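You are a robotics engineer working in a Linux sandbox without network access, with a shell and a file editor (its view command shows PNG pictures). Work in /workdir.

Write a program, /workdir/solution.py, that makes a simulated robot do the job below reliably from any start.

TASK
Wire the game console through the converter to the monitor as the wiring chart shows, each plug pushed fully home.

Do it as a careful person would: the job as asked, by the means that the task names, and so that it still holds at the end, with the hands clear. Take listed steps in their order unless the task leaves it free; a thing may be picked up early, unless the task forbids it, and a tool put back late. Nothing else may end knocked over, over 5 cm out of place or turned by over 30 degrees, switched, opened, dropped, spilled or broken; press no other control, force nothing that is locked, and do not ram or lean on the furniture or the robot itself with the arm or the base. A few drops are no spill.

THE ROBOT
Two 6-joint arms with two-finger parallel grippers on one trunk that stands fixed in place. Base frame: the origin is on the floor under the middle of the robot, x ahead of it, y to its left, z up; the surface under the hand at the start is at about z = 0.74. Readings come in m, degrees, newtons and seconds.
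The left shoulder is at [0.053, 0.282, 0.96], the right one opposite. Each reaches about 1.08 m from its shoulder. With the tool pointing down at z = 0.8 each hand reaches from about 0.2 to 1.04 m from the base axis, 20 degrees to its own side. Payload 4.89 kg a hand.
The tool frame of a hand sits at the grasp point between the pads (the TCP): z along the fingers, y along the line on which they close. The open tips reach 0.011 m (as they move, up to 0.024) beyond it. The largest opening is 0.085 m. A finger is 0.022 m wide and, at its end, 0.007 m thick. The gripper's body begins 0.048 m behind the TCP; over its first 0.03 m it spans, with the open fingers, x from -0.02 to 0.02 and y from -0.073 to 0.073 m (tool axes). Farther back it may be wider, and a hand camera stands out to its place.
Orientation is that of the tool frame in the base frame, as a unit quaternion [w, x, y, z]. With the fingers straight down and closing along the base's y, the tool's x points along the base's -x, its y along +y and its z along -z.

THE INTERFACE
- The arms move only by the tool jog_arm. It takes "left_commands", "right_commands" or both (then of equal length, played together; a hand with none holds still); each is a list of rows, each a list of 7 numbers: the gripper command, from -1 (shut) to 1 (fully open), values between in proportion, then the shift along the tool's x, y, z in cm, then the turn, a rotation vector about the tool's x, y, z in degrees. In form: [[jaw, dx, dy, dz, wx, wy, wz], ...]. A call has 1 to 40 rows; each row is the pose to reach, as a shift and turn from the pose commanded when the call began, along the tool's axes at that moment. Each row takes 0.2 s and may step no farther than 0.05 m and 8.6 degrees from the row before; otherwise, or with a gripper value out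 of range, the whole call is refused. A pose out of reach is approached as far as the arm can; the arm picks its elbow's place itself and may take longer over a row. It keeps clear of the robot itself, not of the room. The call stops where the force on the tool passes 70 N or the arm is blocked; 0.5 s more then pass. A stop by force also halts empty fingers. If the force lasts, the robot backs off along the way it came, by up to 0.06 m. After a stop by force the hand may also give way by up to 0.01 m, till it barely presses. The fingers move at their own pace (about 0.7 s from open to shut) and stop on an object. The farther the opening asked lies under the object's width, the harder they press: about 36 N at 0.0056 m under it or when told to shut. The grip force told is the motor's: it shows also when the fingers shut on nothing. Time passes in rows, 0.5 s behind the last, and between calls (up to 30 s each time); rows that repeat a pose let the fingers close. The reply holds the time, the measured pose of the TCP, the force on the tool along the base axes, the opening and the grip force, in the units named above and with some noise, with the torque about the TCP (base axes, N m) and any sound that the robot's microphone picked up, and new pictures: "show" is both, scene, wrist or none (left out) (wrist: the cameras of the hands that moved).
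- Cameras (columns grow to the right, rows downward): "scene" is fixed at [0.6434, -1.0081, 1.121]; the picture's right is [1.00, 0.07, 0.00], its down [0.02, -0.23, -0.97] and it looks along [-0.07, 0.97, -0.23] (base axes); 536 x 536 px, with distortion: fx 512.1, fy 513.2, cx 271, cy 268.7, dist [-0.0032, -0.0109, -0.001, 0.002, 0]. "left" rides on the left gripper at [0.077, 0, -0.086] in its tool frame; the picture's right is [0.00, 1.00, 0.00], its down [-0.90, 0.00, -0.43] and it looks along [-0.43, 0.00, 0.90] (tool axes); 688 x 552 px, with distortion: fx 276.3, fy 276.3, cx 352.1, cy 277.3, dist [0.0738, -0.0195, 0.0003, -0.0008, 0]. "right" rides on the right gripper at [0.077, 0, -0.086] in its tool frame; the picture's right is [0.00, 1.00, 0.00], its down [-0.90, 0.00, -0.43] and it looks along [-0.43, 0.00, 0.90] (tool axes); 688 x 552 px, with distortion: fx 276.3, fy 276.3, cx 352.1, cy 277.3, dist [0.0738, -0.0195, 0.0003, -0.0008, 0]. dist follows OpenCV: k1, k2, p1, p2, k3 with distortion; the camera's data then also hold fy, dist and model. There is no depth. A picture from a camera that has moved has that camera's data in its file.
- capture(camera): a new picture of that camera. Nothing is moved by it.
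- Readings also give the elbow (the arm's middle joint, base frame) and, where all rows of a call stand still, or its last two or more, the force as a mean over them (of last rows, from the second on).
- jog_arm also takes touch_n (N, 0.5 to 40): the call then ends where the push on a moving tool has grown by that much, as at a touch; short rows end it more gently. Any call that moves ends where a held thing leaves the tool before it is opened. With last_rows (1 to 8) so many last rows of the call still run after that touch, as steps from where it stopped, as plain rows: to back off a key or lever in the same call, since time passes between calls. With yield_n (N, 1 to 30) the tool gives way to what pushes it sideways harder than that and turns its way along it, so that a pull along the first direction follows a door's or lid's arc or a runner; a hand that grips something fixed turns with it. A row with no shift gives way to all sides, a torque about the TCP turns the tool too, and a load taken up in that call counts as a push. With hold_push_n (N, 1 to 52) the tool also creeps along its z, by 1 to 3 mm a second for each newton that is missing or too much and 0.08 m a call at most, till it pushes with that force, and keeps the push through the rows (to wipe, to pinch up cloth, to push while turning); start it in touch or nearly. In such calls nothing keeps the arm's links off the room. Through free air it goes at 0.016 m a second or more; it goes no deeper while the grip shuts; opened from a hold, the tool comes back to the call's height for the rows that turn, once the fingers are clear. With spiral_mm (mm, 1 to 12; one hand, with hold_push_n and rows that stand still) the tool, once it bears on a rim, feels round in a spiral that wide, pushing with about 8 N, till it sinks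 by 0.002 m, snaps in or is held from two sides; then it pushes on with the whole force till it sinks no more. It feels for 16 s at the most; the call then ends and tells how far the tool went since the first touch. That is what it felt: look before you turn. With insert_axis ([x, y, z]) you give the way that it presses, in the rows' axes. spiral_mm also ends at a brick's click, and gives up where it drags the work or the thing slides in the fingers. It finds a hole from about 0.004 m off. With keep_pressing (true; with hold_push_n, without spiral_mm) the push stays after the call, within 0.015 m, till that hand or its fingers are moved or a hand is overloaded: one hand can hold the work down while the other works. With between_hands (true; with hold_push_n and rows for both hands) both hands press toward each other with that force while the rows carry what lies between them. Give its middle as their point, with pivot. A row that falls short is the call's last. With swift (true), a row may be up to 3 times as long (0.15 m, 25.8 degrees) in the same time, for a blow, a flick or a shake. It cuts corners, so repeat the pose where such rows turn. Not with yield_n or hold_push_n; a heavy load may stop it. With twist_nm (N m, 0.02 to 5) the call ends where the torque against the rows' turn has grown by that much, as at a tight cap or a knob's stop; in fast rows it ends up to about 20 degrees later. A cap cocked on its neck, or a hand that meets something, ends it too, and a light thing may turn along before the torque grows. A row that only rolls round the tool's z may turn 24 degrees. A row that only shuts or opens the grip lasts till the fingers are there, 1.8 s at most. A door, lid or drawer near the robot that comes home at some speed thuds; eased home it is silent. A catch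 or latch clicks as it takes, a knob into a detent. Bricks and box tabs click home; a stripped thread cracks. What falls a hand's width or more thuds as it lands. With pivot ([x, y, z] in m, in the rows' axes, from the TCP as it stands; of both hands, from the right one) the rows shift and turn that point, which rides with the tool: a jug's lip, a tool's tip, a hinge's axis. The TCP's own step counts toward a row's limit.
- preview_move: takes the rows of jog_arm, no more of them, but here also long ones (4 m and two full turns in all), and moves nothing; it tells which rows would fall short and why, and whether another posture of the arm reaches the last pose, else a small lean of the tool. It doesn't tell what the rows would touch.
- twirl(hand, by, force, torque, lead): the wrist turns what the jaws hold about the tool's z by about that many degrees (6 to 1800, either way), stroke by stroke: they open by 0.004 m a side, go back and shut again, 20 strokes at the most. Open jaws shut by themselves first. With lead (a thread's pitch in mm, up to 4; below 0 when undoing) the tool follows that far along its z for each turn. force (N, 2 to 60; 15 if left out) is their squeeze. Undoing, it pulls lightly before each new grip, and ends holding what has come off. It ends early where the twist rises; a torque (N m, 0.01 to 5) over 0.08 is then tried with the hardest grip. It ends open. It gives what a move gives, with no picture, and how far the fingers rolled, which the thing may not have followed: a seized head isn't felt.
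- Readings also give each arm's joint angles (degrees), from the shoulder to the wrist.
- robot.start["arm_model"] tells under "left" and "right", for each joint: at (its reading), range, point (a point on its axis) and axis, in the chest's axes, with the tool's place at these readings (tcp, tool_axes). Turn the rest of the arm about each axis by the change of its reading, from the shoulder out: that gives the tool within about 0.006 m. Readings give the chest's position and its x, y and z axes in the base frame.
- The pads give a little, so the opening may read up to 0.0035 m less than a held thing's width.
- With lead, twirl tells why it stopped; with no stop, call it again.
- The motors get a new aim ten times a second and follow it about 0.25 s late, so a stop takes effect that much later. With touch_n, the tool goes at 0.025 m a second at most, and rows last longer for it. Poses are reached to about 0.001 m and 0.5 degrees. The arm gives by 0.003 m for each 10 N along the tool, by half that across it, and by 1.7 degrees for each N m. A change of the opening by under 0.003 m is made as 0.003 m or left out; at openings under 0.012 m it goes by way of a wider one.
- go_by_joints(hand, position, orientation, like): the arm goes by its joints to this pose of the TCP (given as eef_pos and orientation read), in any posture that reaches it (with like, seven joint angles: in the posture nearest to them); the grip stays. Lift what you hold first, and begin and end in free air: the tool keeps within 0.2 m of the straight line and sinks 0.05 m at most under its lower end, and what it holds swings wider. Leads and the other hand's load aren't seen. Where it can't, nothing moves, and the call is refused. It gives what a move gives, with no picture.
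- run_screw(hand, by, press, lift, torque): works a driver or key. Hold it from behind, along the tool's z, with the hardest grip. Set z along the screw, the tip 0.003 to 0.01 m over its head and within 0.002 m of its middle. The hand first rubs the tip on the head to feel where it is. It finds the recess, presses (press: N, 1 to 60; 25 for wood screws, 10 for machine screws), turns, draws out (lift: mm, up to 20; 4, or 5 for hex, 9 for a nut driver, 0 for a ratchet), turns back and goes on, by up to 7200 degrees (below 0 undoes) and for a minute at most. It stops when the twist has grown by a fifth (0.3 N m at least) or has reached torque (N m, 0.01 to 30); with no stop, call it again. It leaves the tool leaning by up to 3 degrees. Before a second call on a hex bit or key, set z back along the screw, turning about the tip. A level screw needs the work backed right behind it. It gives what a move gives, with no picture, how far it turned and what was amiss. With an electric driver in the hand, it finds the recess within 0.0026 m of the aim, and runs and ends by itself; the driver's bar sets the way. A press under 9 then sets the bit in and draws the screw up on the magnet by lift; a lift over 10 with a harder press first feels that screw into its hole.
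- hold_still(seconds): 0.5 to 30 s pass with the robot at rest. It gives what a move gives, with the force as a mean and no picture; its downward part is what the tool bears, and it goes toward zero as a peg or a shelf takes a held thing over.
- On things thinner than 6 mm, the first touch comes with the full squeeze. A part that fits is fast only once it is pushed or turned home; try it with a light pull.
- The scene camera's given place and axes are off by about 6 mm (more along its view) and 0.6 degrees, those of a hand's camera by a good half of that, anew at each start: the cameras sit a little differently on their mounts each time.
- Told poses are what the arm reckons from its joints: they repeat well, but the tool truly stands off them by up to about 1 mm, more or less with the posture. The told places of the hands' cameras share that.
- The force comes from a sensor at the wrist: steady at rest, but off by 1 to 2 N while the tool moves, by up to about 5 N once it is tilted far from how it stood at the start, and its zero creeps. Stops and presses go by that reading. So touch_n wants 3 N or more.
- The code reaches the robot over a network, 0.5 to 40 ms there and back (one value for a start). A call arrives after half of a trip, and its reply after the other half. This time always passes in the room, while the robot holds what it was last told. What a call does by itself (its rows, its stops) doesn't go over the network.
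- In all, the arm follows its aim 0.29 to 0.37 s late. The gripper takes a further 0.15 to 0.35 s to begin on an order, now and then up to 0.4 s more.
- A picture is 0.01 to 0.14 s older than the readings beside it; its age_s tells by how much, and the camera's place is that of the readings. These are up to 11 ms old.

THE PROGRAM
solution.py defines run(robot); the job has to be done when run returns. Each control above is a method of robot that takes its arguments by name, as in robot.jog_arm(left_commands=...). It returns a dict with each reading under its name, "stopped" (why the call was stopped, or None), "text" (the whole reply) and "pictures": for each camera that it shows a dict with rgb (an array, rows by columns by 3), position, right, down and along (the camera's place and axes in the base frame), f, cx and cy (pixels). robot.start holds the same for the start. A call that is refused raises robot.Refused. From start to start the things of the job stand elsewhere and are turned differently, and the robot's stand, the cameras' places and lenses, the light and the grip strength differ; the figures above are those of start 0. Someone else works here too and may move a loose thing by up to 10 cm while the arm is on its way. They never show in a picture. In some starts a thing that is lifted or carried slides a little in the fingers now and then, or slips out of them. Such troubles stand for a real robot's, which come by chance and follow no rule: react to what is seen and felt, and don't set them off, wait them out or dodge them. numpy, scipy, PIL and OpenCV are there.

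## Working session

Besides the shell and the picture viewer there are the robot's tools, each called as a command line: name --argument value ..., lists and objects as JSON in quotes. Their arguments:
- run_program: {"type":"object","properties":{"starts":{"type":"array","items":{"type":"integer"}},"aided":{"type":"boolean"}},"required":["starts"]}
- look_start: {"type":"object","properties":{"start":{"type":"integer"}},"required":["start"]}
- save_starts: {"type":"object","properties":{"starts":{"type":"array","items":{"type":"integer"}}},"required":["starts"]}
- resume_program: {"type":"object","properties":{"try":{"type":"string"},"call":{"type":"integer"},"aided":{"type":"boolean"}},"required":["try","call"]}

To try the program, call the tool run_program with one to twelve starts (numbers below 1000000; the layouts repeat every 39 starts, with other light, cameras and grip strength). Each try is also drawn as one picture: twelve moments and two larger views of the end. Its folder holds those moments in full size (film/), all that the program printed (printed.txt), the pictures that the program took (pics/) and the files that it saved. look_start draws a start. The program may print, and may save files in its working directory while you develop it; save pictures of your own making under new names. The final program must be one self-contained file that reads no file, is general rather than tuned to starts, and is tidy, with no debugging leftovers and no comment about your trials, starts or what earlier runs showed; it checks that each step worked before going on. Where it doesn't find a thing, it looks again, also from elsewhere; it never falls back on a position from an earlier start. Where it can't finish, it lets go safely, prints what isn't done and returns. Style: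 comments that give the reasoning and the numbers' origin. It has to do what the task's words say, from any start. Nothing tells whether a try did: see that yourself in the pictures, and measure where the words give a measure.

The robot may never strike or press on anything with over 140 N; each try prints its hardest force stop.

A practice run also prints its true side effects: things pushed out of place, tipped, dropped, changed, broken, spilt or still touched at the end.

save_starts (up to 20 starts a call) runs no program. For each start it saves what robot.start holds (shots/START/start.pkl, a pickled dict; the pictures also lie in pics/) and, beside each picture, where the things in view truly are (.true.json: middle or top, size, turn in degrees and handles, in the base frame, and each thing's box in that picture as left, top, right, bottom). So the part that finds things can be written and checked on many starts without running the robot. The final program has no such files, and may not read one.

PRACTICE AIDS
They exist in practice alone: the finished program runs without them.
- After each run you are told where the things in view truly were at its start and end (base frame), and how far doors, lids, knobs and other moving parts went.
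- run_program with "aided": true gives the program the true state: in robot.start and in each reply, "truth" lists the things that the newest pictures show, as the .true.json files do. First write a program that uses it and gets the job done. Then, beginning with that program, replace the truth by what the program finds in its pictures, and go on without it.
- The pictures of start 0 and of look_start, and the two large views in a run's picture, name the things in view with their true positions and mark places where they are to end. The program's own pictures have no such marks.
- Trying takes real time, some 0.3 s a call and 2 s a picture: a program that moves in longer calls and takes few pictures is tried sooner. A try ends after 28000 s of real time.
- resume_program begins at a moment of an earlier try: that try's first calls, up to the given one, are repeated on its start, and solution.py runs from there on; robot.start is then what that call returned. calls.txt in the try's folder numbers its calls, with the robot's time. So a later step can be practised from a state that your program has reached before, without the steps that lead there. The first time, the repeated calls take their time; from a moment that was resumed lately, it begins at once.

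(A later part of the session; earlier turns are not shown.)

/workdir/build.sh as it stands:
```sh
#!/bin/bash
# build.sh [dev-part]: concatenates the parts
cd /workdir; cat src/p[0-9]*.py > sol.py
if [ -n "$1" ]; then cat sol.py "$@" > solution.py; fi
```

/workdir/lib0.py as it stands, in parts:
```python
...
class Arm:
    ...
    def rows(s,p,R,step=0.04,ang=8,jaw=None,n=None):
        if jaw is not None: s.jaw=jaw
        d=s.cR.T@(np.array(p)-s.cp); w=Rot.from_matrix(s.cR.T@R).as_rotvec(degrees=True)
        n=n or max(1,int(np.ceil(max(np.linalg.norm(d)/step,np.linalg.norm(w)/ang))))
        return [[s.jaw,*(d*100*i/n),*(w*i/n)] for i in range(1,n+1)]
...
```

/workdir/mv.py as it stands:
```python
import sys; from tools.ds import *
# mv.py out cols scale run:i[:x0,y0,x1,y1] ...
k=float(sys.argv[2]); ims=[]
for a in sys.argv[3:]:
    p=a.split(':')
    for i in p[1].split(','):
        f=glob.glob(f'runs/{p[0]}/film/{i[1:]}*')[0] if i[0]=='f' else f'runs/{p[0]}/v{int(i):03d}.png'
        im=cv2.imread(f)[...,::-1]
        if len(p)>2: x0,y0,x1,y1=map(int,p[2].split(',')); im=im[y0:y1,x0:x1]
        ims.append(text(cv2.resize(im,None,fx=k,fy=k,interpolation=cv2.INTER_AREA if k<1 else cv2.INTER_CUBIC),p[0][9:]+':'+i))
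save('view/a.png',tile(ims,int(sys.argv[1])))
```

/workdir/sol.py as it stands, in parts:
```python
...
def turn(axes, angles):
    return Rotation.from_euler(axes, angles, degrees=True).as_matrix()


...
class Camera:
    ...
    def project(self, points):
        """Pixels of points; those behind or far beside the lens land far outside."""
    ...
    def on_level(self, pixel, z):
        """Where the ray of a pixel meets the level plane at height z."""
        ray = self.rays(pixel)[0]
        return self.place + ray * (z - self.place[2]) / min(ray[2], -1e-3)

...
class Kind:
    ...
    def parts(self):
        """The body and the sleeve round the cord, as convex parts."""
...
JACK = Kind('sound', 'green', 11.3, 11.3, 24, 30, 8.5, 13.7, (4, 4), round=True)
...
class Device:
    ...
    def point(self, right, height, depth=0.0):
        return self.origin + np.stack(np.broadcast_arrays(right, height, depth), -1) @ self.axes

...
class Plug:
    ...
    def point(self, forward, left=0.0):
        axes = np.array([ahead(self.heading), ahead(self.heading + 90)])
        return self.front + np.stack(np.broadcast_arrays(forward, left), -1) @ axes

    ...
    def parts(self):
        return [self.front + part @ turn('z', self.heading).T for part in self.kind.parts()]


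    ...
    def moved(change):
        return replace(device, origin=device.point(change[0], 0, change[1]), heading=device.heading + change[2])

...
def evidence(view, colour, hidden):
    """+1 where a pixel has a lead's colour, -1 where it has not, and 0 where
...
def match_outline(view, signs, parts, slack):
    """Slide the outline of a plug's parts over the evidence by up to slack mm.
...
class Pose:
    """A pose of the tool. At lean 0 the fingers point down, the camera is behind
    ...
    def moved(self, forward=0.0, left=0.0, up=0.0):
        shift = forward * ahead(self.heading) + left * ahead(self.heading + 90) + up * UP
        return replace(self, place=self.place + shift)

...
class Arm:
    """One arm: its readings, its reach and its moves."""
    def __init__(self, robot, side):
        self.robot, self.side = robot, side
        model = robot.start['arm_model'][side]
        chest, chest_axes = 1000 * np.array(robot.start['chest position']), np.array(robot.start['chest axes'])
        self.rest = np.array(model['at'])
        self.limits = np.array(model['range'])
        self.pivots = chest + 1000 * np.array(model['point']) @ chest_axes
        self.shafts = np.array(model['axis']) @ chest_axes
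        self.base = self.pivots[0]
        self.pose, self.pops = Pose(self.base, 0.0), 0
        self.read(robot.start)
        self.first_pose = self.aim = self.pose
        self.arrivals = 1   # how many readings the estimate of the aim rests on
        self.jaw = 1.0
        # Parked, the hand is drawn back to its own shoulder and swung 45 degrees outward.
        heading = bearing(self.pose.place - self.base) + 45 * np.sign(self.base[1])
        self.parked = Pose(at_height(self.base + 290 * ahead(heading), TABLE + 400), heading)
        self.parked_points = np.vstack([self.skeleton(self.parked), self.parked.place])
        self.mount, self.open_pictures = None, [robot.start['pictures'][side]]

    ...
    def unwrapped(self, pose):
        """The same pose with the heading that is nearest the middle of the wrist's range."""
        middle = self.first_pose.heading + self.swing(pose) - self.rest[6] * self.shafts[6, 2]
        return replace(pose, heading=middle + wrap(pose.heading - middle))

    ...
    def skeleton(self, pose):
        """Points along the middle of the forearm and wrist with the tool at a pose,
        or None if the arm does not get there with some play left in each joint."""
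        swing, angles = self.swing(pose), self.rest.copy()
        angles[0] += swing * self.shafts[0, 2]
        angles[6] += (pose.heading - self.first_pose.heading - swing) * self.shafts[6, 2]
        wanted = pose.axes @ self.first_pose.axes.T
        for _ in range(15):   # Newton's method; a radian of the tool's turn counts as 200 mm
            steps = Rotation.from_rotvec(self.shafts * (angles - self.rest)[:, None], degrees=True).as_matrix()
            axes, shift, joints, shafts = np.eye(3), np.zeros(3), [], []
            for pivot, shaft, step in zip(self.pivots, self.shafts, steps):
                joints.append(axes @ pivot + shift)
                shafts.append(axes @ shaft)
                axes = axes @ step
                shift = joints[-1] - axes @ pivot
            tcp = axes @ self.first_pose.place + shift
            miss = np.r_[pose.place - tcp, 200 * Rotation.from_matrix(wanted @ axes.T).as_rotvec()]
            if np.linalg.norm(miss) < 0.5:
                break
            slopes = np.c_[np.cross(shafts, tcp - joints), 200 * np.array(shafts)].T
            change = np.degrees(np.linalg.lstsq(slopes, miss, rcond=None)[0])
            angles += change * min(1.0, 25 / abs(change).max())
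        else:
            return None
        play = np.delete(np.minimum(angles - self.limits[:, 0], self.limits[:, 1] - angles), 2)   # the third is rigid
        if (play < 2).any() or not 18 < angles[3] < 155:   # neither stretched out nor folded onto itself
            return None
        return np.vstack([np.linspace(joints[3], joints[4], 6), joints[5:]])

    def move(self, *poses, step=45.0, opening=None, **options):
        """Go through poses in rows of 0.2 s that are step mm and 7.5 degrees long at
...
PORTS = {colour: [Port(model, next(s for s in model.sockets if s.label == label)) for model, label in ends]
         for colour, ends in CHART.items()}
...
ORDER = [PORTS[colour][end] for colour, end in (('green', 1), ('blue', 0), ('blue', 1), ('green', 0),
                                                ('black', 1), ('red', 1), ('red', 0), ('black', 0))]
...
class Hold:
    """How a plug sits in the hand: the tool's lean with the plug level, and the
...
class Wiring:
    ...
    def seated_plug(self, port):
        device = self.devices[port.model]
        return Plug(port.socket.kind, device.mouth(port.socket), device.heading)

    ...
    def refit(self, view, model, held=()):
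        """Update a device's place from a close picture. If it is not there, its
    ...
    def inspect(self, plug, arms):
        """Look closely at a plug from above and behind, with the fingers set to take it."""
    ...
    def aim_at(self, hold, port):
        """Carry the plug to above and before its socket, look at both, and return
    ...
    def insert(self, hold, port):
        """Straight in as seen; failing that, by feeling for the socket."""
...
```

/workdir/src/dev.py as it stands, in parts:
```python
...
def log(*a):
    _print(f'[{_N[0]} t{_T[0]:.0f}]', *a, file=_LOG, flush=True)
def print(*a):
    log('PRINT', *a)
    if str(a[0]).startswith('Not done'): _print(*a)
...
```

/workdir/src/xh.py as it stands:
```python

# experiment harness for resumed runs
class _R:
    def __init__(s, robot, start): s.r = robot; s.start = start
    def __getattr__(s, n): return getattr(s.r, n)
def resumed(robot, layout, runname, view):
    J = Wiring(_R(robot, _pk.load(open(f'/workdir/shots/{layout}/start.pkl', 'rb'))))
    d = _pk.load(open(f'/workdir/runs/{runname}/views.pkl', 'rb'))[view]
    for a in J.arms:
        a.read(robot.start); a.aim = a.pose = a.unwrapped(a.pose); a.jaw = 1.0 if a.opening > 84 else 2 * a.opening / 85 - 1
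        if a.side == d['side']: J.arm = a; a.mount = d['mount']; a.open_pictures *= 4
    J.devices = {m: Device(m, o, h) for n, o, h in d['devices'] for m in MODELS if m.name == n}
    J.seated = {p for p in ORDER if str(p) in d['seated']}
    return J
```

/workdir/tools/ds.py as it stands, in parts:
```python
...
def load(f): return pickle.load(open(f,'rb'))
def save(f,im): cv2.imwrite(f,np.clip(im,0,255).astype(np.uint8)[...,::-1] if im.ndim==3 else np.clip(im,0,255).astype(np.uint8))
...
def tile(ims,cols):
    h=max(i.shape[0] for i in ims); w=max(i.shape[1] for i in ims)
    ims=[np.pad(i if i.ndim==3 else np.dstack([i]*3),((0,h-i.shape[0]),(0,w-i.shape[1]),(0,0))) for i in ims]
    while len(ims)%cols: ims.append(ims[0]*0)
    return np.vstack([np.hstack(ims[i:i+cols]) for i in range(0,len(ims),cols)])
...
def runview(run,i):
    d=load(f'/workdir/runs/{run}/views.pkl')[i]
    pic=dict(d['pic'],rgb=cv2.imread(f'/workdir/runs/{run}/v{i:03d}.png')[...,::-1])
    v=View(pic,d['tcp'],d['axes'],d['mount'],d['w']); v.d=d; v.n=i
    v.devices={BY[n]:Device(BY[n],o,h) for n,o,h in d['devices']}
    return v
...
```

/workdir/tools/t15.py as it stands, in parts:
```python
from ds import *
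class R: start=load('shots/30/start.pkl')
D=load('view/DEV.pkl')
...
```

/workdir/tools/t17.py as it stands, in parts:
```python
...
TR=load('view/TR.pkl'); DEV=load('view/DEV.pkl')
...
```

```bash
cd /workdir && ./lg 019_start14 0 200 120 | grep -v "VIEW\|refit\|note_" | sed -E 's/^\[[0-9]+\] //; s/r [0-9]+ (T[0-9] )?P\[[0-9]+,[0-9]+,/z/; s/\] h[0-9.]+ / /; s/truth \[[0-9.]+,[0-9.]+,/   TR /' | tr '\n' '|' | sed 's/|z/\nz/g' | cut -c1-110
```

```text
   TR 0.746] -12.0 90 [0.74,0.752]
z784.4 l15.2 F [1,-0,0.9] w 21.3 
z768.1 l15.2 F [0,-0,1.1] w 21.3 
z768.1 l15.2 F [-0,-0,1.0] w 11.7 
z779.2 l-0.2 F [0,-0,0.5] w 11.7 |   TR 0.756] -10.0 75 [0.744,0.769]
z772.2 l-0.1 F [0,-0,2.4] w 11.7 TOUCH|   TR 0.749] -10.0 75 [0.737,0.762]
z772.0 l-0.0 F [-1,-0,7.6] w 11.7 |   TR 0.749] -9.0 75 [0.737,0.761]
z770.7 l-0.0 F [-2,0,10.5] w 11.7 |   TR 0.748] -9.0 80 [0.737,0.759]
z770.2 l0.3 F [-1,-0,15.5] w 11.7 |   TR 0.748] -9.0 81 [0.737,0.758]
z779.2 l-0.1 F [-0,-0,0.5] w 11.7 |   TR 0.757] -9.0 81 [0.746,0.768]
z770.3 l0.3 F [0,-1,1.4] w 11.7 TOUCH
z770.3 l0.3 F [0,-0,0.9] w 21.3 
z830.4 l-0.2 F [0,-1,0.9] w 21.3 |   TR 0.746] -10.0 90 [0.74,0.752]
z783.7 l-15.2 F [-0,-1,1.3] w 21.3 
z767.8 l-15.2 F [-0,-0,1.2] w 21.3 
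z767.7 l-15.2 F [-0,-0,1.2] w 12.0 
z779.2 l0.2 F [0,-0,1.2] w 12.0 |   TR 0.757] -11.0 105 [0.744,0.769]
z770.4 l-0.0 F [0,-0,2.3] w 11.7 TOUCH|   TR 0.749] -11.0 103 [0.737,0.76]
z769.9 l-0.0 F [1,0,5.5] w 11.7 |   TR 0.748] -11.0 103 [0.736,0.76]
z769.2 l0.1 F [1,-0,10.2] w 11.7 |   TR 0.747] -11.0 101 [0.737,0.758]
z768.0 l0.1 F [1,0,13.3] w 11.7 |   TR 0.747] -10.0 97 [0.737,0.756]
z779.7 l0.1 F [-0,-0,0.3] w 11.7 |   TR 0.759] -10.0 97 [0.749,0.768]
z768.2 l-0.0 F [0,-1,1.6] w 11.7 TOUCH
z768.2 l-0.0 F [-0,-1,0.8] w 21.6 
z830.3 l-0.0 F [-0,-1,0.6] w 21.6 |   TR 0.746] -10.0 90 [0.74,0.752]
z783.7 l11.9 F [0,-0,1.0] w 21.6 
z768.0 l11.7 F [0,-0,1.3] w 21.6 
z768.2 l11.9 F [0,-0,1.2] w 11.7 
z779.6 l0.2 F [-0,-0,0.8] w 11.7 |   TR 0.757] -8.0 78 [0.746,0.768]
z771.4 l0.2 F [-0,-1,2.2] w 11.7 TOUCH|   TR 0.749] -8.0 78 [0.738,0.76]
z771.0 l0.3 F [-1,0,7.1] w 11.7 |   TR 0.748] -8.0 79 [0.737,0.759]
z769.9 l0.4 F [-2,1,11.2] w 11.7 |   TR 0.748] -8.0 82 [0.738,0.757]
z769.2 l0.7 F [-1,1,15.3] w 11.7 |   TR 0.747] -8.0 84 [0.738,0.756]
z779.2 l0.2 F [0,-0,0.1] w 11.7 |   TR 0.757] -8.0 83 [0.747,0.766]
z769.8 l0.2 F [0,-1,1.3] w 11.7 TOUCH
z769.8 l-0.2 F [0,-0,0.8] w 21.6 
z830.0 l-0.7 F [-0,-0,0.4] w 21.6 |   TR 0.746] -9.0 90 [0.74,0.752]
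z783.4 l-12.2 F [-0,-0,1.1] w 21.6 
z767.3 l-12.2 F [-0,-0,1.1] w 21.6 
z767.3 l-12.2 F [-0,-0,1.1] w 11.7 
z780.0 l0.2 F [0,-1,0.9] w 11.7 |   TR 0.758] -9.0 102 [0.747,0.769]
z769.8 l-0.0 F [0,-0,2.1] w 11.7 TOUCH|   TR 0.748] -9.0 102 [0.737,0.759]
z769.5 l-0.1 F [0,-0,7.2] w 11.7 |   TR 0.748] -9.0 102 [0.737,0.759]
z768.2 l0.0 F [1,-0,10.5] w 11.7 |   TR 0.747] -9.0 99 [0.737,0.757]
z766.5 l0.0 F [1,-0,13.0] w 11.7 |   TR 0.746] -9.0 94 [0.738,0.754]
z779.1 l-0.0 F [0,-0,0.2] w 11.7 |   TR 0.759] -9.0 94 [0.751,0.767]
z766.9 l-0.0 F [0,-0,1.9] w 11.7 TOUCH
z766.9 l-0.0 F [0,-0,1.4] w 21.6 
z830.2 l-0.1 F [0,-0,0.4] w 21.6 |
```

```bash
cd /workdir && grep -h -B1 "press_home" runs/014_start*/log.txt | grep jog | grep -v "w 2[01]\|w 3[34]" | sed -E 's/.*F (\[[^]]*\]) w ([0-9.]+).*(snap|changed by [0-9.]+|$).*/\1 \2/' | tr '\n' ' ' | cut -c1-1500; grep -m2 "changed by" runs/014_start24/log.txt | cut -c100-300
cat > src/x4.py <<'E'
def _run(robot):
    J = resumed(robot, 24, '014_start24', 4); arm = J.arm; port = PORTS['green'][1]; kind = JACK
    arm.jaw = -1.0; hold = Hold(kind, 0, np.array([-15, 0, 19.7]))
    for mode in ('slow', 'fast', 'down', 'slow'):
        home = J.aim_at(hold, port); log('MODE', mode)
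        ready = home.moved(-kind.tip - 6)
        arm.move(ready.moved(-5, 0, 8), ready, step=20)
        arm.move(home.moved(-3), step=2)
        if mode == 'slow':
            for k in range(6):
                arm.move(arm.aim.moved(2), step=1)
                if arm.snapped: break
        if mode == 'fast':
            arm.move(arm.aim.moved(12), step=45)
        if mode == 'down':
            arm.move(arm.aim.moved(0, 0, -4), step=1); arm.move(arm.aim.moved(12), step=1.5)
        arm.move(home.moved(-kind.tip - 12), step=4)
E
./build.sh src/dev.py src/xh.py src/x3.py src/x4.py
```

```text
[-19.0, 0.2, 2.2] 12.0 [-1.1, 0.0, -0.2] 16.8 [-20.7, 2.2, 4.7] 11.7 [-20.5, 0.3, 2.8] 11.7 [-0.9, 0.5, 1.0] 11.7 [-21.1, -4.5, 1.8] 11.7 [-13.9, -0.6, 3.2] 16.9 [-1.0, 0.2, -0.6] 12.0 [-24.0, -4.9, 0.2] 12.0 [-1.8, 0.1, 0.7] 11.7 [-0.2, 0.0, 1.0] 11.7 [-1.1, 0.3, 0.1] 11.7 [-1.1, 0.5, 1.1] 11.7 [-1.3, 0.4, 0.3] 11.7 [-1.0, 0.3, 0.6] 11.7 [-1.0, -0.1, 1.0] 11.7 [-0.5, 0.7, 0.4] 11.7 [-0.9, -0.2, 0.7] 11.7 [-1.5, -3.6, 0.8] 11.7 [-11.2, -3.0, 0.5] 11.6 [-1.4, -0.9, 0.1] 11.6 [-16.2, 2.7, 2.4] 16.8 [-1.8, 0.2, -0.4] 11.6 [-15.5, -4.8, 0.8] 11.7 [-15.2, -4.1, 1.8] 11.7 [-16.1, -3.5, 1.5] 11.7 [-1.5, 0.3, -1.0] 11.7 [-13.1, 2.3, 1.0] 16.7 [-1.2, 0.8, -0.6] 11.7 [-16.6, 0.0, 0.1] 12.0 [1.8, 0.9, -0.8] 16.7 [-2.1, -0.5, 0.0] 12.0 [8.7, 0.7, -2.0] 11.6 [-17.4, 1.7, -0.6] 11.5 [-19.1, 0.5, 1.5] 17.3 [-1.6, 0.4, -1.4] 11.5 [-23.8, -1.2, 2.6] 11.5 [-16.7, 3.1, 3.6] 16.8 [-20.7, -0.4, 3.1] 11.6 [-17.3, -1.1, -0.7] 11.5 [0.1, 0.3, -0.8] 16.8 [-1.7, -0.6, -0.5] 11.5 [-1.7, -1.5, -0.1] 11.5 [-0.6, -1.4, 2.3] 11.5 [-0.4, -1.2, -0.1] 11.5 
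1 the force on the tool changed by as much as was asked; the commanded p {'heard': 'snap'} 
 the force on the tool changed by as much as was asked; the commanded p {'heard': 'snap'} 
```

resume_program --try "014_start24" --call 21

```text
start 24: the program ran to its end; ended at 135 s after 38 calls; force stops 0; side effects: rig sound a is still touched; picture: runs/020_start24/film.png
truly, at the start (base frame, m): video lead middle [0.441, 0.126, 0.743]; video lead plug middle [0.475, -0.01, 0.747], turned -153.0 degrees; video lead plug middle [0.532, 0.02, 0.747], turned -153.0 degrees; sound lead middle [0.485, -0.258, 0.598]; sound lead plug middle [0.604, -0.249, 0.747], turned -80.0 degrees; sound lead plug middle [0.59, -0.214, 0.747], turned -73.0 degrees; power lead middle [0.682, -0.187, 0.742]; power lead plug middle [0.578, -0.114, 0.746], turned 45.0 degrees; power lead plug middle [0.61, -0.083, 0.745], turned 45.0 degrees; screen lead middle [0.834, -0.213, 0.742]; screen lead plug middle [0.717, -0.133, 0.745], turned 46.0 degrees; screen lead plug middle [0.747, -0.101, 0.745], turned 46.0 degrees; light switch rocker middle [0.837, 0.342, 1.193], turned to 7.0 degrees (shut -7.0, open 7.0); game console middle [0.661, 0.29, 0.774], turned -43.0 degrees; door lever middle [0.573, 0.66, 1.021], turned to -0.0 degrees (shut 0.0, open 40.0); rig monitor middle [0.934, -0.05, 0.852], turned -81.0 degrees
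truly, at the end (base frame, m): video lead middle [0.441, 0.126, 0.743]; video lead plug middle [0.475, -0.01, 0.747], turned -153.0 degrees; video lead plug middle [0.532, 0.02, 0.747], turned -153.0 degrees; sound lead middle [0.624, -0.328, 0.7]; sound lead plug middle [0.865, -0.196, 0.775], turned -73.0 degrees; sound lead plug middle [0.588, -0.209, 0.747], turned -70.0 degrees; power lead middle [0.682, -0.187, 0.742]; power lead plug middle [0.578, -0.114, 0.746], turned 45.0 degrees; power lead plug middle [0.61, -0.083, 0.745], turned 45.0 degrees; screen lead middle [0.834, -0.213, 0.742]; screen lead plug middle [0.717, -0.133, 0.745], turned 46.0 degrees; screen lead plug middle [0.747, -0.101, 0.745], turned 46.0 degrees; rig monitor middle [0.948, -0.082, 0.852], turned -73.0 degrees; door lever middle [0.573, 0.66, 1.021], turned to -0.0 degrees (shut 0.0, open 40.0); door middle [0.369, 0.864, 0.999], turned to 0.0 degrees (shut 0.0, open 100.0)
truly, parts that move: light switch rocker turns from -7 (shut) to 7 (open) degrees: 7 at the start, 7 to 7 on the way, 7 at the end; door lever turns from 0 (shut) to 40 (open) degrees: -0 at the start, -0 to -0 on the way, -0 at the end; door turns from 0 (shut) to 100 (open) degrees: 0 at the start, 0 to 0 on the way, 0 at the end
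t 134.9 seated 0
```

```bash
cd /workdir && ./lg 020_start24 0 200 130 | grep -v "VIEW\|note_\|T7\|offset" | sed -E 's/^\[[0-9]+\] //; s/refit .* True//; s/w 11.[0-9]//'
```

```text
 <monitor [869,-102.5] h14.8 s0.97 v0.78>
aim_at -> P[876,-187,794.0] h14.8 l0.0
MODE slow
r 4 P[857,-192,793.4] h15.1 l0.1 F [-0,0,-0.4]  
r 10 P[869,-189,794.4] h15.1 l-0.4 F [-15,-1,2.9]  
r 3 P[871,-189,794.2] h14.9 l-0.7 F [-17,-1,2.8]  
r 3 P[873,-189,794.1] h14.9 l-0.6 F [-17,-1,2.6]  
r 3 P[876,-189,793.6] h14.8 l-0.6 F [-16,-4,1.7]  
r 3 P[877,-189,793.4] h14.8 l-0.7 F [-17,-4,3.2]  
r 3 P[879,-189,793.3] h14.8 l-0.6 F [-17,-5,2.2]  
r 3 P[881,-189,793.1] h14.8 l-0.8 F [-17,-5,1.4]  
r 10 P[852,-194,794.2] h14.9 l0.1 F [-0,0,-0.8]  
 <monitor [874,-103.6] h16.4 s0.97 v0.77>
aim_at -> P[883,-188,794.0] h16.4 l0.0
MODE fast
r 5 P[864,-193,794.4] h16.1 l0.2 F [0,0,-0.5]  
r 10 P[878,-189,792.9] h16.1 l-0.2 F [-7,0,-1.6]  
r 2 P[888,-188,792.6] h16.1 l-0.5 F [-14,-3,0.2]  {'heard': 'snap'} 
r 10 P[859,-195,794.1] h16.1 l0.2 F [0,0,-1.0]  {'heard': 'pop'} 
 <monitor [876,-103.2] h17.0 s0.97 v0.78>
aim_at -> P[886,-187,794.0] h17.0 l0.0
MODE down
r 4 P[867,-193,793.5] h17.1 l-0.1 F [-0,0,0.0]  
r 10 P[881,-189,792.9] h16.9 l-0.5 F [-7,-1,-0.4]  
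r 5 P[881,-189,792.7] h16.9 l-0.1 F [-10,-1,7.0]  
r 9 P[890,-188,792.0] h17.0 l-0.8 F [-18,-2,5.1]  {'heard': 'snap'} 
r 10 P[861,-194,793.8] h17.0 l-0.0 F [-0,-0,-0.6]  {'heard': 'pop'} 
 <monitor [877,-103.5] h17.3 s0.97 v0.78>
aim_at -> P[887,-188,794.0] h17.3 l0.0
MODE slow
r 4 P[869,-193,793.8] h17.6 l-0.2 F [-0,0,-0.1]  
r 10 P[883,-189,791.8] h17.1 l-0.5 F [-6,0,-2.7]  
r 3 P[884,-189,792.0] h17.1 l-0.7 F [-9,0,-2.1]  
r 3 P[885,-189,791.9] h17.1 l-0.8 F [-12,0,-1.5]  
r 3 P[887,-189,792.0] h17.1 l-0.8 F [-13,0,-1.2]  
r 3 P[889,-189,792.2] h17.0 l-0.9 F [-13,-2,-0.5]  
r 3 P[891,-188,792.0] h17.1 l-1.0 F [-13,-3,-1.0]  
r 3 P[893,-188,792.0] h17.0 l-0.8 F [-14,-2,-1.3]  {'heard': 'snap'} 
r 10 P[863,-196,793.9] h17.2 l-0.0 F [-0,0,-0.7]  {'heard': 'pop'} 
```

```bash
cd /workdir && ./lg 014_start30 90 111 130 | grep -v "VIEW\|note_\|T7\|refit\|clutter\|approach" | sed -E 's/^\[[0-9]+\] //' | cut -c1-100; ./lg 014_start7 170 176 | grep "offset\|VIEW"; grep -h "pop" runs/014_start7/log.txt | cut -c1-200; python mv.py 4 1.3 014_start30:19,21:200,100,560,400 014_start7:31,86:200,150,560,450
```

```text
offset -> (0.67 -1.00)
aim_at -> P[495,-325,791.1] h-0.6 l0.0
r 4 P[483,-325,791.4] h-0.8 l0.2 F [0,-0,-0.4] w 34.0 
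r 15 T24 P[496,-325,790.6] h-0.3 l-1.1 F [-20,-0,2.7] w 34.0 {'heard': 'snap'} 
press_home -> True
r 2 P[496,-325,790.4] h-0.3 l-0.6 F [-6,-0,-1.2] w 34.0 
r 1 P[496,-325,790.5] h-0.2 l-0.7 F [-0,-0,0.0] w 44.0 
r 4 P[495,-325,850.8] h-0.7 l-0.2 F [0,-1,0.0] w 44.0 
next_port -> console VIDEO OUT
r 15 P[478,-182,829.3] h-90.8 l0.2 F [0,1,0.8] w 44.0 
r 14 P[479,-201,829.4] h-11.0 l0.1 F [0,-0,0.8] w 44.0 
r 4 P[493,-203,780.1] h-10.1 l-0.3 F [0,-0,0.1] w 44.0 
r 1 P[493,-203,764.0] h-10.1 l0.1 F [0,0,0.8] w 34.0 
pick -> (<video [508,-206.2] h-10 s0.77> H(video l0 [-15,0,16.5]))
offset -> (0.64 0.95)
aim_at -> P[503,-205,790.8] h-5.7 l0.0
r 4 P[491,-204,790.4] h-5.6 l-0.1 F [0,-0,0.4] w 34.0 
r 15 T24 P[504,-205,790.3] h-5.6 l-1.0 F [-20,-1,4.7] w 34.0 {'heard': 'snap'} 
press_home -> True
r 2 P[504,-205,790.2] h-5.6 l-0.6 F [-6,-0,1.4] w 34.0 
r 1 P[504,-205,790.2] h-5.6 l-0.7 F [0,-0,-0.2] w 44.0 
r 4 P[503,-205,850.8] h-5.6 l-0.2 F [1,-0,-0.6] w 44.0 
next_port -> monitor SOUND IN
[172] VIEW 30 look_from
[172] offset -> (0.94 0.77)
[174] VIEW 31 look_from
[174] offset -> (0.86 0.37)
[174] offset -> (0.79 -0.60)
[174] offset -> (0.57 1.49)
[176] VIEW 32 look_from
[176] offset -> (0.89 0.36)
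[176] offset -> (0.72 1.01)
[176] offset -> (0.00 -5.71)
[154 t423]   jog r 24 {'touch_n': 7.0} P[599.9, 160.3, 838.1] h47.2 l12.0 F [-1.2, -2.6, 0.3] w 11.5  {'heard': 'pop'} 
```

View /workdir/view/a.png

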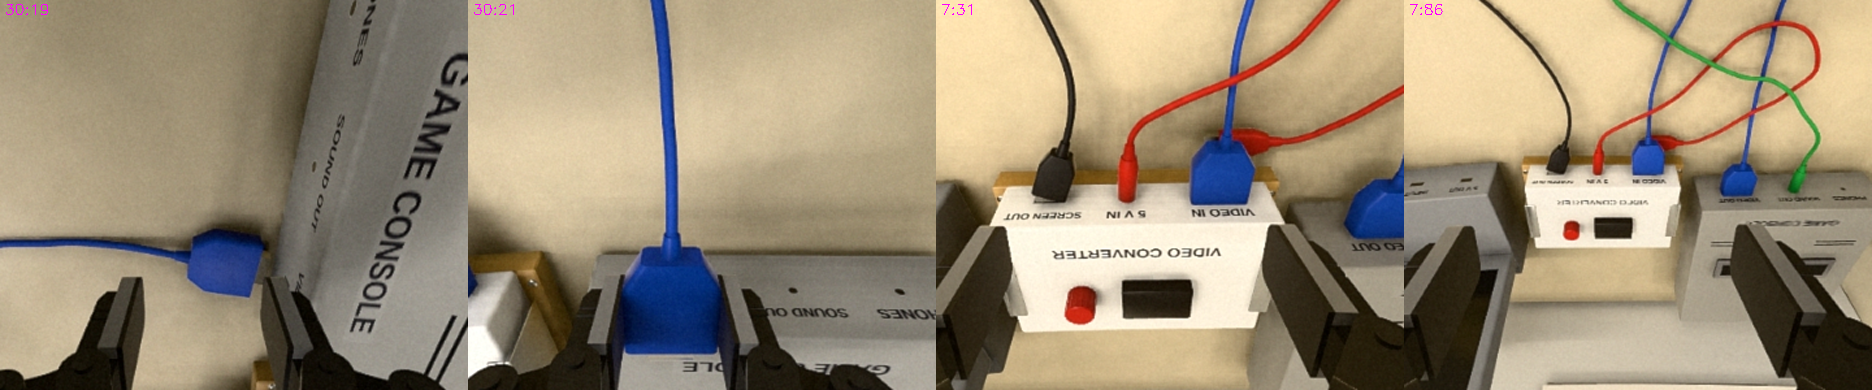

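```bash
cd /workdir && cat > tools/t23.py <<'E'
# seated checks: along / sideways shift
from ds import *
class R: start=load('shots/0/start.pkl')
W=Wiring(R); rows={}; ims=[]
for f in sorted(glob.glob(sys.argv[1]+'/views.pkl')):
    run=f.split('/')[1]
    for i,d in enumerate(load(f)):
        if d['by']!='look_from' or abs(d['pose'][0][2]-870)>2: continue
        v=runview(run,i); W.devices=v.devices; W.seated={p for p in ORDER if str(p) in d['seated']}
        m=min(v.devices,key=lambda m:np.linalg.norm(v.devices[m].point(0,130,-55)-v.tcp))
        if not W.refit(v,m): continue
        for p in ORDER:
            if p in W.seated and p.model is m:
                plug=W.seated_plug(p); k=plug.kind
                sc,sh=match_outline(v,evidence(v,k.colour,np.zeros(v.shape,bool)),plug.parts(),14)
                e=(v.on_level(v.project(plug.middle)+sh,plug.front[2])-plug.middle)@turn('z',plug.heading)
                rows.setdefault(str(p),[]).append(f'{run[9:]}:{i} {sc:.2f} {e[0]:+.1f} {e[1]:+.1f}')
                if str(p)=='monitor INPUT B':
                    x,y=v.project(plug.middle).astype(int); ims+=[cv2.resize(a[y-35:y+35,x-35:x+35],None,fx=3,fy=3) for a in (v.rgb,v.colours['black']*255)]
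for k,r in rows.items(): print(k,' | '.join(r))
save('view/a.png',tile(ims[:16],8))
E
python tools/t23.py 'runs/01[14]_*'
```

```text
console VIDEO OUT 0:35 0.94 +1.0 -0.5 | 17:24 0.93 +1.0 -0.5 | 20:42 0.93 +0.7 -0.3 | 29:51 0.94 +0.9 -0.4 | 3:88 0.94 +0.8 -0.2 | 30:108 0.94 +1.2 -0.2 | 0:35 0.58 -16.7 +15.7 | 24:26 0.94 +1.0 -0.5 | 29:30 0.94 +0.8 -0.4 | 3:27 0.94 +0.6 -0.2 | 7:30 0.94 +0.8 -0.3
converter 5 V IN 0:36 0.90 -0.3 -0.8 | 17:25 0.88 -0.1 -0.8 | 20:43 0.87 -0.5 -0.8 | 29:52 0.89 -0.5 -0.8 | 3:89 0.84 -0.5 -1.2 | 30:109 0.88 -0.6 -0.8 | 0:18 0.89 -0.4 -0.5 | 0:36 0.88 -0.2 -0.4 | 24:27 0.87 -0.5 -0.6 | 29:31 0.89 -0.4 -0.8 | 3:28 0.87 -0.5 +0.2 | 7:31 0.79 -0.6 +1.6
converter SCREEN OUT 0:36 0.92 +0.6 -0.3 | 17:25 0.87 +0.5 -0.4 | 20:43 0.89 +0.6 -0.2 | 29:52 0.36 -14.2 +14.4 | 3:89 0.91 +1.0 -0.4 | 0:18 0.94 +0.6 -0.1 | 0:36 0.93 +0.4 -0.1 | 24:27 0.90 +0.6 -0.4 | 29:31 0.91 +0.9 -0.5 | 3:28 0.91 +1.1 -0.4 | 7:31 0.57 -0.1 +6.8
monitor SOUND IN 0:37 0.88 +0.0 -0.0 | 17:26 0.86 +0.5 -0.3 | 0:19 0.88 +0.4 -0.1 | 0:37 0.88 +0.3 -0.1 | 24:28 0.86 +0.6 -0.6 | 29:32 0.87 -0.0 -0.6 | 3:29 0.87 +0.2 +0.3 | 7:32 0.89 +0.4 -0.1
monitor INPUT B 0:37 0.75 +1.0 -0.4 | 17:26 0.42 +3.4 -1.0 | 20:44 0.73 +1.3 -0.4 | 0:19 0.73 +1.4 -0.6 | 0:37 0.73 +1.3 -0.6 | 24:28 0.48 +1.7 -0.8 | 29:32 0.68 +1.3 -0.5 | 3:29 0.68 +1.4 -0.3 | 7:32 0.72 +1.1 -0.5
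monitor 5 V OUT 0:37 0.93 +0.5 +0.1 | 17:26 0.93 +0.6 +0.1 | 20:44 0.94 +0.2 +0.1 | 29:53 0.89 +0.4 +0.4 | 3:90 0.93 +0.5 +0.1 | 0:19 0.93 +0.6 +0.1 | 0:37 0.93 +0.5 +0.1 | 24:28 0.91 +0.4 +0.1 | 29:32 0.91 +0.4 +0.1 | 3:29 0.92 +0.6 -0.0 | 7:32 0.00 -6.3 -1.7
console SOUND OUT 17:24 0.87 +0.2 +0.0 | 20:42 0.88 -0.1 -0.0 | 0:35 0.88 -0.1 -0.0 | 24:26 0.90 -0.1 -0.0 | 29:30 0.83 -0.8 +0.1 | 3:27 0.89 -0.1 -0.0
converter VIDEO IN 17:25 0.94 +0.5 +0.4 | 20:43 0.04 +1.5 -4.4 | 29:52 0.94 +0.6 +0.4 | 3:89 0.93 +0.7 +0.2 | 30:109 0.94 +0.4 -0.2 | 0:18 0.02 +1.7 -1.1 | 24:27 0.93 +0.5 +0.1 | 29:31 0.94 +0.4 +0.3 | 3:28 0.94 +0.3 +0.0 | 7:31 0.86 +0.4 +0.1
```

View /workdir/view/a.png

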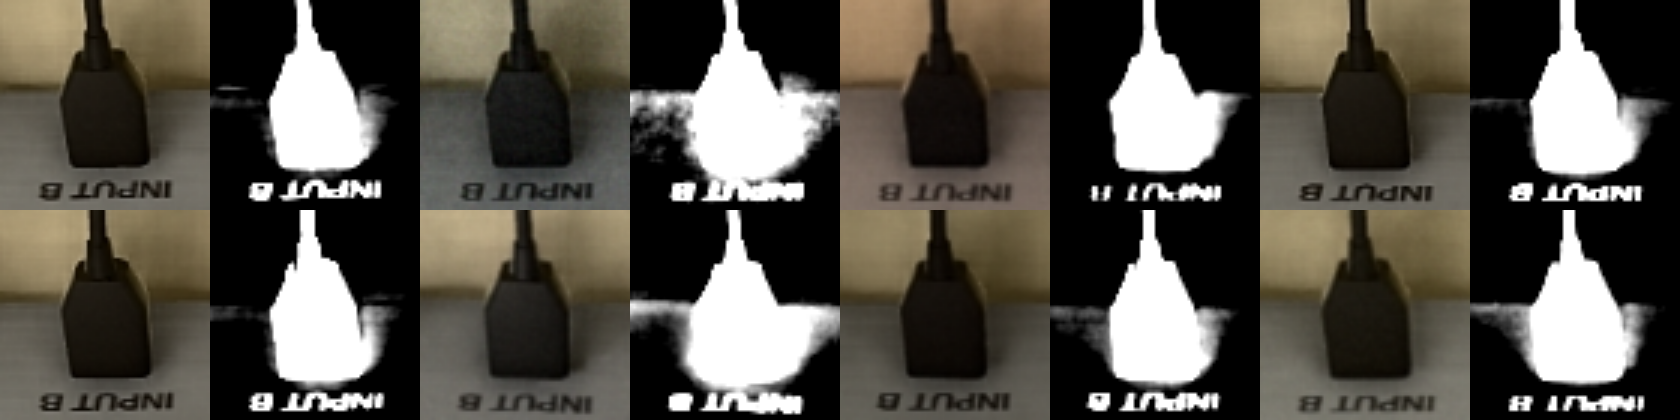

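```bash
cd /workdir; python - <<'E'
import sys; sys.path.insert(0,'tools')
from ds import *
import inspect,textwrap
src=textwrap.dedent(inspect.getsource(Arm.skeleton)).replace("    play = np","    return angles\n    play = np")
g=dict(globals()); exec(src,g); ang=g['skeleton']
class R: start=load('shots/30/start.pkl')
W=Wiring(R); a=W.arms[0]; print(a.limits.tolist(), np.round(a.pivots).tolist())
for x,y in ((263,-529),(307,-520)):
  for lean in (-20,0,20):
    for roll in (0,-15,15):
      for up in (0,60):
        p=a.unwrapped(Pose(np.array([x,y,765.+up]),-72,lean,roll)); r=ang(a,p)
        print((x,lean,roll,up,None if r is None else round(r[3])),end=' ')
    print()
for lay in range(39):
    pass
E
grep -E "P\[(2[0-9][0-9]|3[01][0-9])\.[0-9], -5[0-9][0-9]\.[0-9], (7|8)" runs/011_start30/log.txt runs/010_start30/log.txt runs/008_start30/log.txt| cut -c1-140 | head -20
```

```text
[[-170.0, 170.0], [-95.0, 112.0], [0.0, 0.0], [2.0, 164.0], [-66.0, 273.0], [-170.0, 170.0], [-175.0, 175.0]] [[60.0, -420.0, 960.0], [158.0, -322.0, 960.0], [158.0, -322.0, 960.0], [-17.0, -333.0, 1369.0], [252.0, -601.0, 1274.0], [342.0, -511.0, 1274.0], [413.0, -582.0, 1174.0]]
(263, -20, 0, 0, 155) (263, -20, 0, 60, 150) (263, -20, -15, 0, 149) (263, -20, -15, 60, 145) (263, -20, 15, 0, 160) (263, -20, 15, 60, 155) 
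(263, 0, 0, 0, 167) (263, 0, 0, 60, 161) (263, 0, -15, 0, 159) (263, 0, -15, 60, 155) (263, 0, 15, 0, 173) (263, 0, 15, 60, 165) 
(263, 20, 0, 0, None) (263, 20, 0, 60, 172) (263, 20, -15, 0, 167) (263, 20, -15, 60, 164) (263, 20, 15, 0, None) (263, 20, 15, 60, None) 
(307, -20, 0, 0, 150) (307, -20, 0, 60, 146) (307, -20, -15, 0, 143) (307, -20, -15, 60, 140) (307, -20, 15, 0, 156) (307, -20, 15, 60, 152) 
(307, 0, 0, 0, 161) (307, 0, 0, 60, 157) (307, 0, -15, 0, 153) (307, 0, -15, 60, 149) (307, 0, 15, 0, 169) (307, 0, 15, 60, 163) 
(307, 20, 0, 0, 169) (307, 20, 0, 60, 166) (307, 20, -15, 0, 160) (307, 20, -15, 60, 157) (307, 20, 15, 0, None) (307, 20, 15, 60, 175) 
runs/011_start30/log.txt:[246 t627]   jog r 13  P[267.1, -559.8, 831.1] h-73.2 l0.2 F [0.4, 1.4, 1.0] w 20.8  
runs/011_start30/log.txt:[247 t628]   jog r 2 {'show': 'wrist'} P[267.1, -559.9, 831.1] h-73.2 l0.2 F [0.4, 1.6, 0.9] w 20.8  
runs/011_start30/log.txt:[250 t636]   jog r 12  P[267.3, -560.1, 830.8] h-73.2 l0.1 F [-0.2, 1.0, 0.8] w 21.6  
runs/011_start30/log.txt:[251 t637]   jog r 2 {'show': 'wrist'} P[267.3, -560.1, 830.7] h-73.2 l0.1 F [-0.1, 0.9, 0.9] w 21.6  
runs/011_start30/log.txt:[254 t646]   jog r 12  P[267.8, -560.8, 829.9] h-72.9 l0.0 F [-0.2, 1.4, 0.3] w 21.6  
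runs/011_start30/log.txt:[255 t647]   jog r 2 {'show': 'wrist'} P[267.8, -560.7, 829.9] h-72.9 l0.0 F [-0.0, 1.4, 0.2] w 21.6  
runs/011_start30/log.txt:[258 t656]   jog r 12  P[266.8, -560.5, 830.5] h-74.2 l-0.2 F [0.3, 1.4, 0.9] w 21.2  
runs/011_start30/log.txt:[259 t657]   jog r 2 {'show': 'wrist'} P[266.8, -560.4, 830.5] h-74.2 l-0.2 F [0.4, 1.3, 0.9] w 21.2  
runs/011_start30/log.txt:[262 t665]   jog r 12  P[312.2, -551.1, 829.8] h-71.0 l0.1 F [-0.3, 0.5, 0.7] w 22.0  
runs/011_start30/log.txt:[263 t666]   jog r 2 {'show': 'wrist'} P[312.3, -551.2, 829.9] h-70.9 l0.1 F [-0.3, 0.7, 0.4] w 22.0  
runs/011_start30/log.txt:[264 t669]   jog r 5  P[300.8, -518.4, 805.6] h-70.9 l0.1 F [0.0, 1.0, 0.6] w 22.0  
runs/011_start30/log.txt:[265 t670]   jog r 12 {'touch_n': 8.0} P[300.8, -518.5, 805.7] h-70.9 l0.1 F [-0.1, 1.1, 0.3] w 22.0  
runs/011_start30/log.txt:[266 t671]   jog r 1  P[300.9, -518.4, 805.7] h-70.9 l0.1 F [-0.6, 1.1, 0.1] w 0.0  
runs/011_start30/log.txt:[267 t673]   jog r 1  P[300.9, -518.5, 805.7] h-70.9 l0.1 F [-0.2, 1.1, 0.1] w 20.8  
runs/011_start30/log.txt:[268 t674]   jog r 4  P[301.0, -515.5, 863.9] h-70.9 l-0.1 F [0.1, 0.8, -0.7] w 20.8  
runs/011_start30/log.txt:[269 t676]   jog r 3  P[313.1, -552.0, 830.7] h-70.9 l-0.1 F [0.2, 0.5, 0.8] w 20.8  
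runs/011_start30/log.txt:[270 t677]   jog r 2 {'show': 'wrist'} P[313.2, -551.9, 830.7] h-70.9 l-0.1 F [0.2, 0.7, 0.7] w 20.8  
runs/011_start30/log.txt:[271 t680]   jog r 4  P[316.4, -560.5, 781.1] h-70.9 l-0.1 F [-0.2, 0.8, 0.5] w 0.0  
runs/011_start30/log.txt:[272 t682]   jog r 5 {'touch_n': 8.0} P[316.3, -560.6, 765.4] h-70.9 l-0.1 F [0.3, 0.5, 0.6] w 0.0  
runs/011_start30/log.txt:[273 t683]   jog r 1  P[316.2, -559.6, 765.3] h-70.9 l-0.1 F [0.4, 0.8, 0.8] w 18.8  
```

```bash
cd /workdir && cat tools/t17.py; python - <<'E'
import sys; sys.path.insert(0,'tools')
from ds import *
T=load('view/TR.pkl'); D=load('view/DEV.pkl'); print(type(T),str(T[5])[:300]); print(D[5])
E
```

```text
from ds import *
TR=load('view/TR.pkl'); DEV=load('view/DEV.pkl')
COL={'video':(0,80,255),'sound':(0,160,0),'power':(230,0,0),'screen':(0,0,0)}
ims=[]; k=.3
for s in range(39):
    o,h=DEV[s][0],DEV[s][1]; A=np.array([ahead(h-90),ahead(h)])
    L=lambda p:(np.array(p)[...,:3]*1000-o)@A.T
    px=lambda q:np.round(np.stack([(q[...,0]+420)*k,(150-q[...,1])*k],-1)*8).astype(np.int32)
    im=np.full((int(520*k),int(860*k),3),255,np.uint8)
    def box(c,col,t=1): cv2.polylines(im,[px(np.array(c,float))],True,col,t,cv2.LINE_AA,3)
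    box([[-355,-305],[385,-305],[385,335],[-355,335]],(180,180,120)); box([[-85,0],[85,0],[85,100],[-85,100]],(100,100,100))
    for t in TR[s]:
        n=t['name']
        if n in('game console','console','monitor'):
            hd=t['yaw']+90; dep=125 if 'cons' in n else 75; w=100 if 'cons' in n else 114
            c=np.array(t['centre']); box([L(c+(a*w*ahead(hd-90)+b*dep*ahead(hd))/1000) for a,b in((-1,-1),(1,-1),(1,1),(-1,1))],(100,100,100))
        elif n.endswith('plug'):
            c=np.array(t['centre']); d=ahead(t['yaw']+90)*.022; col=COL[n.split()[0]]
            cv2.line(im,px(L(c-d)),px(L(c+d)),col,max(2,int(t['size'][0]*1000*k)-1),cv2.LINE_AA,3)
        elif n.endswith('lead') and 'corners' in t: box(L(t['corners']),COL[n.split()[0]])
    ims.append(text(im,s))
save('view/a.png',tile(ims,6))
print({t['name'] for s in TR for t in TR[s]})
<class 'dict'> [{'name': 'video lead', 'centre': [0.517, 0.089, 0.743], 'corners': [[0.436, 0.138, 0.742], [0.575, -0.013, 0.747], [0.62, 0.033, 0.747], [0.464, 0.17, 0.742]], 'top_z': 0.747, 'box': [176, 148, 295, 278]}, {'name': 'video lead plug', 'centre': [0.592, -0.029, 0.747], 'size': [0.034, 0.015, 0.051], 
(array([768.47438938,  24.1587083 , 740.        ]), np.float64(44.9364808738562), np.float64(0.9552378058433533), None, (array([626.99262138, 195.66130247, 740.        ]), 49.0))
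```

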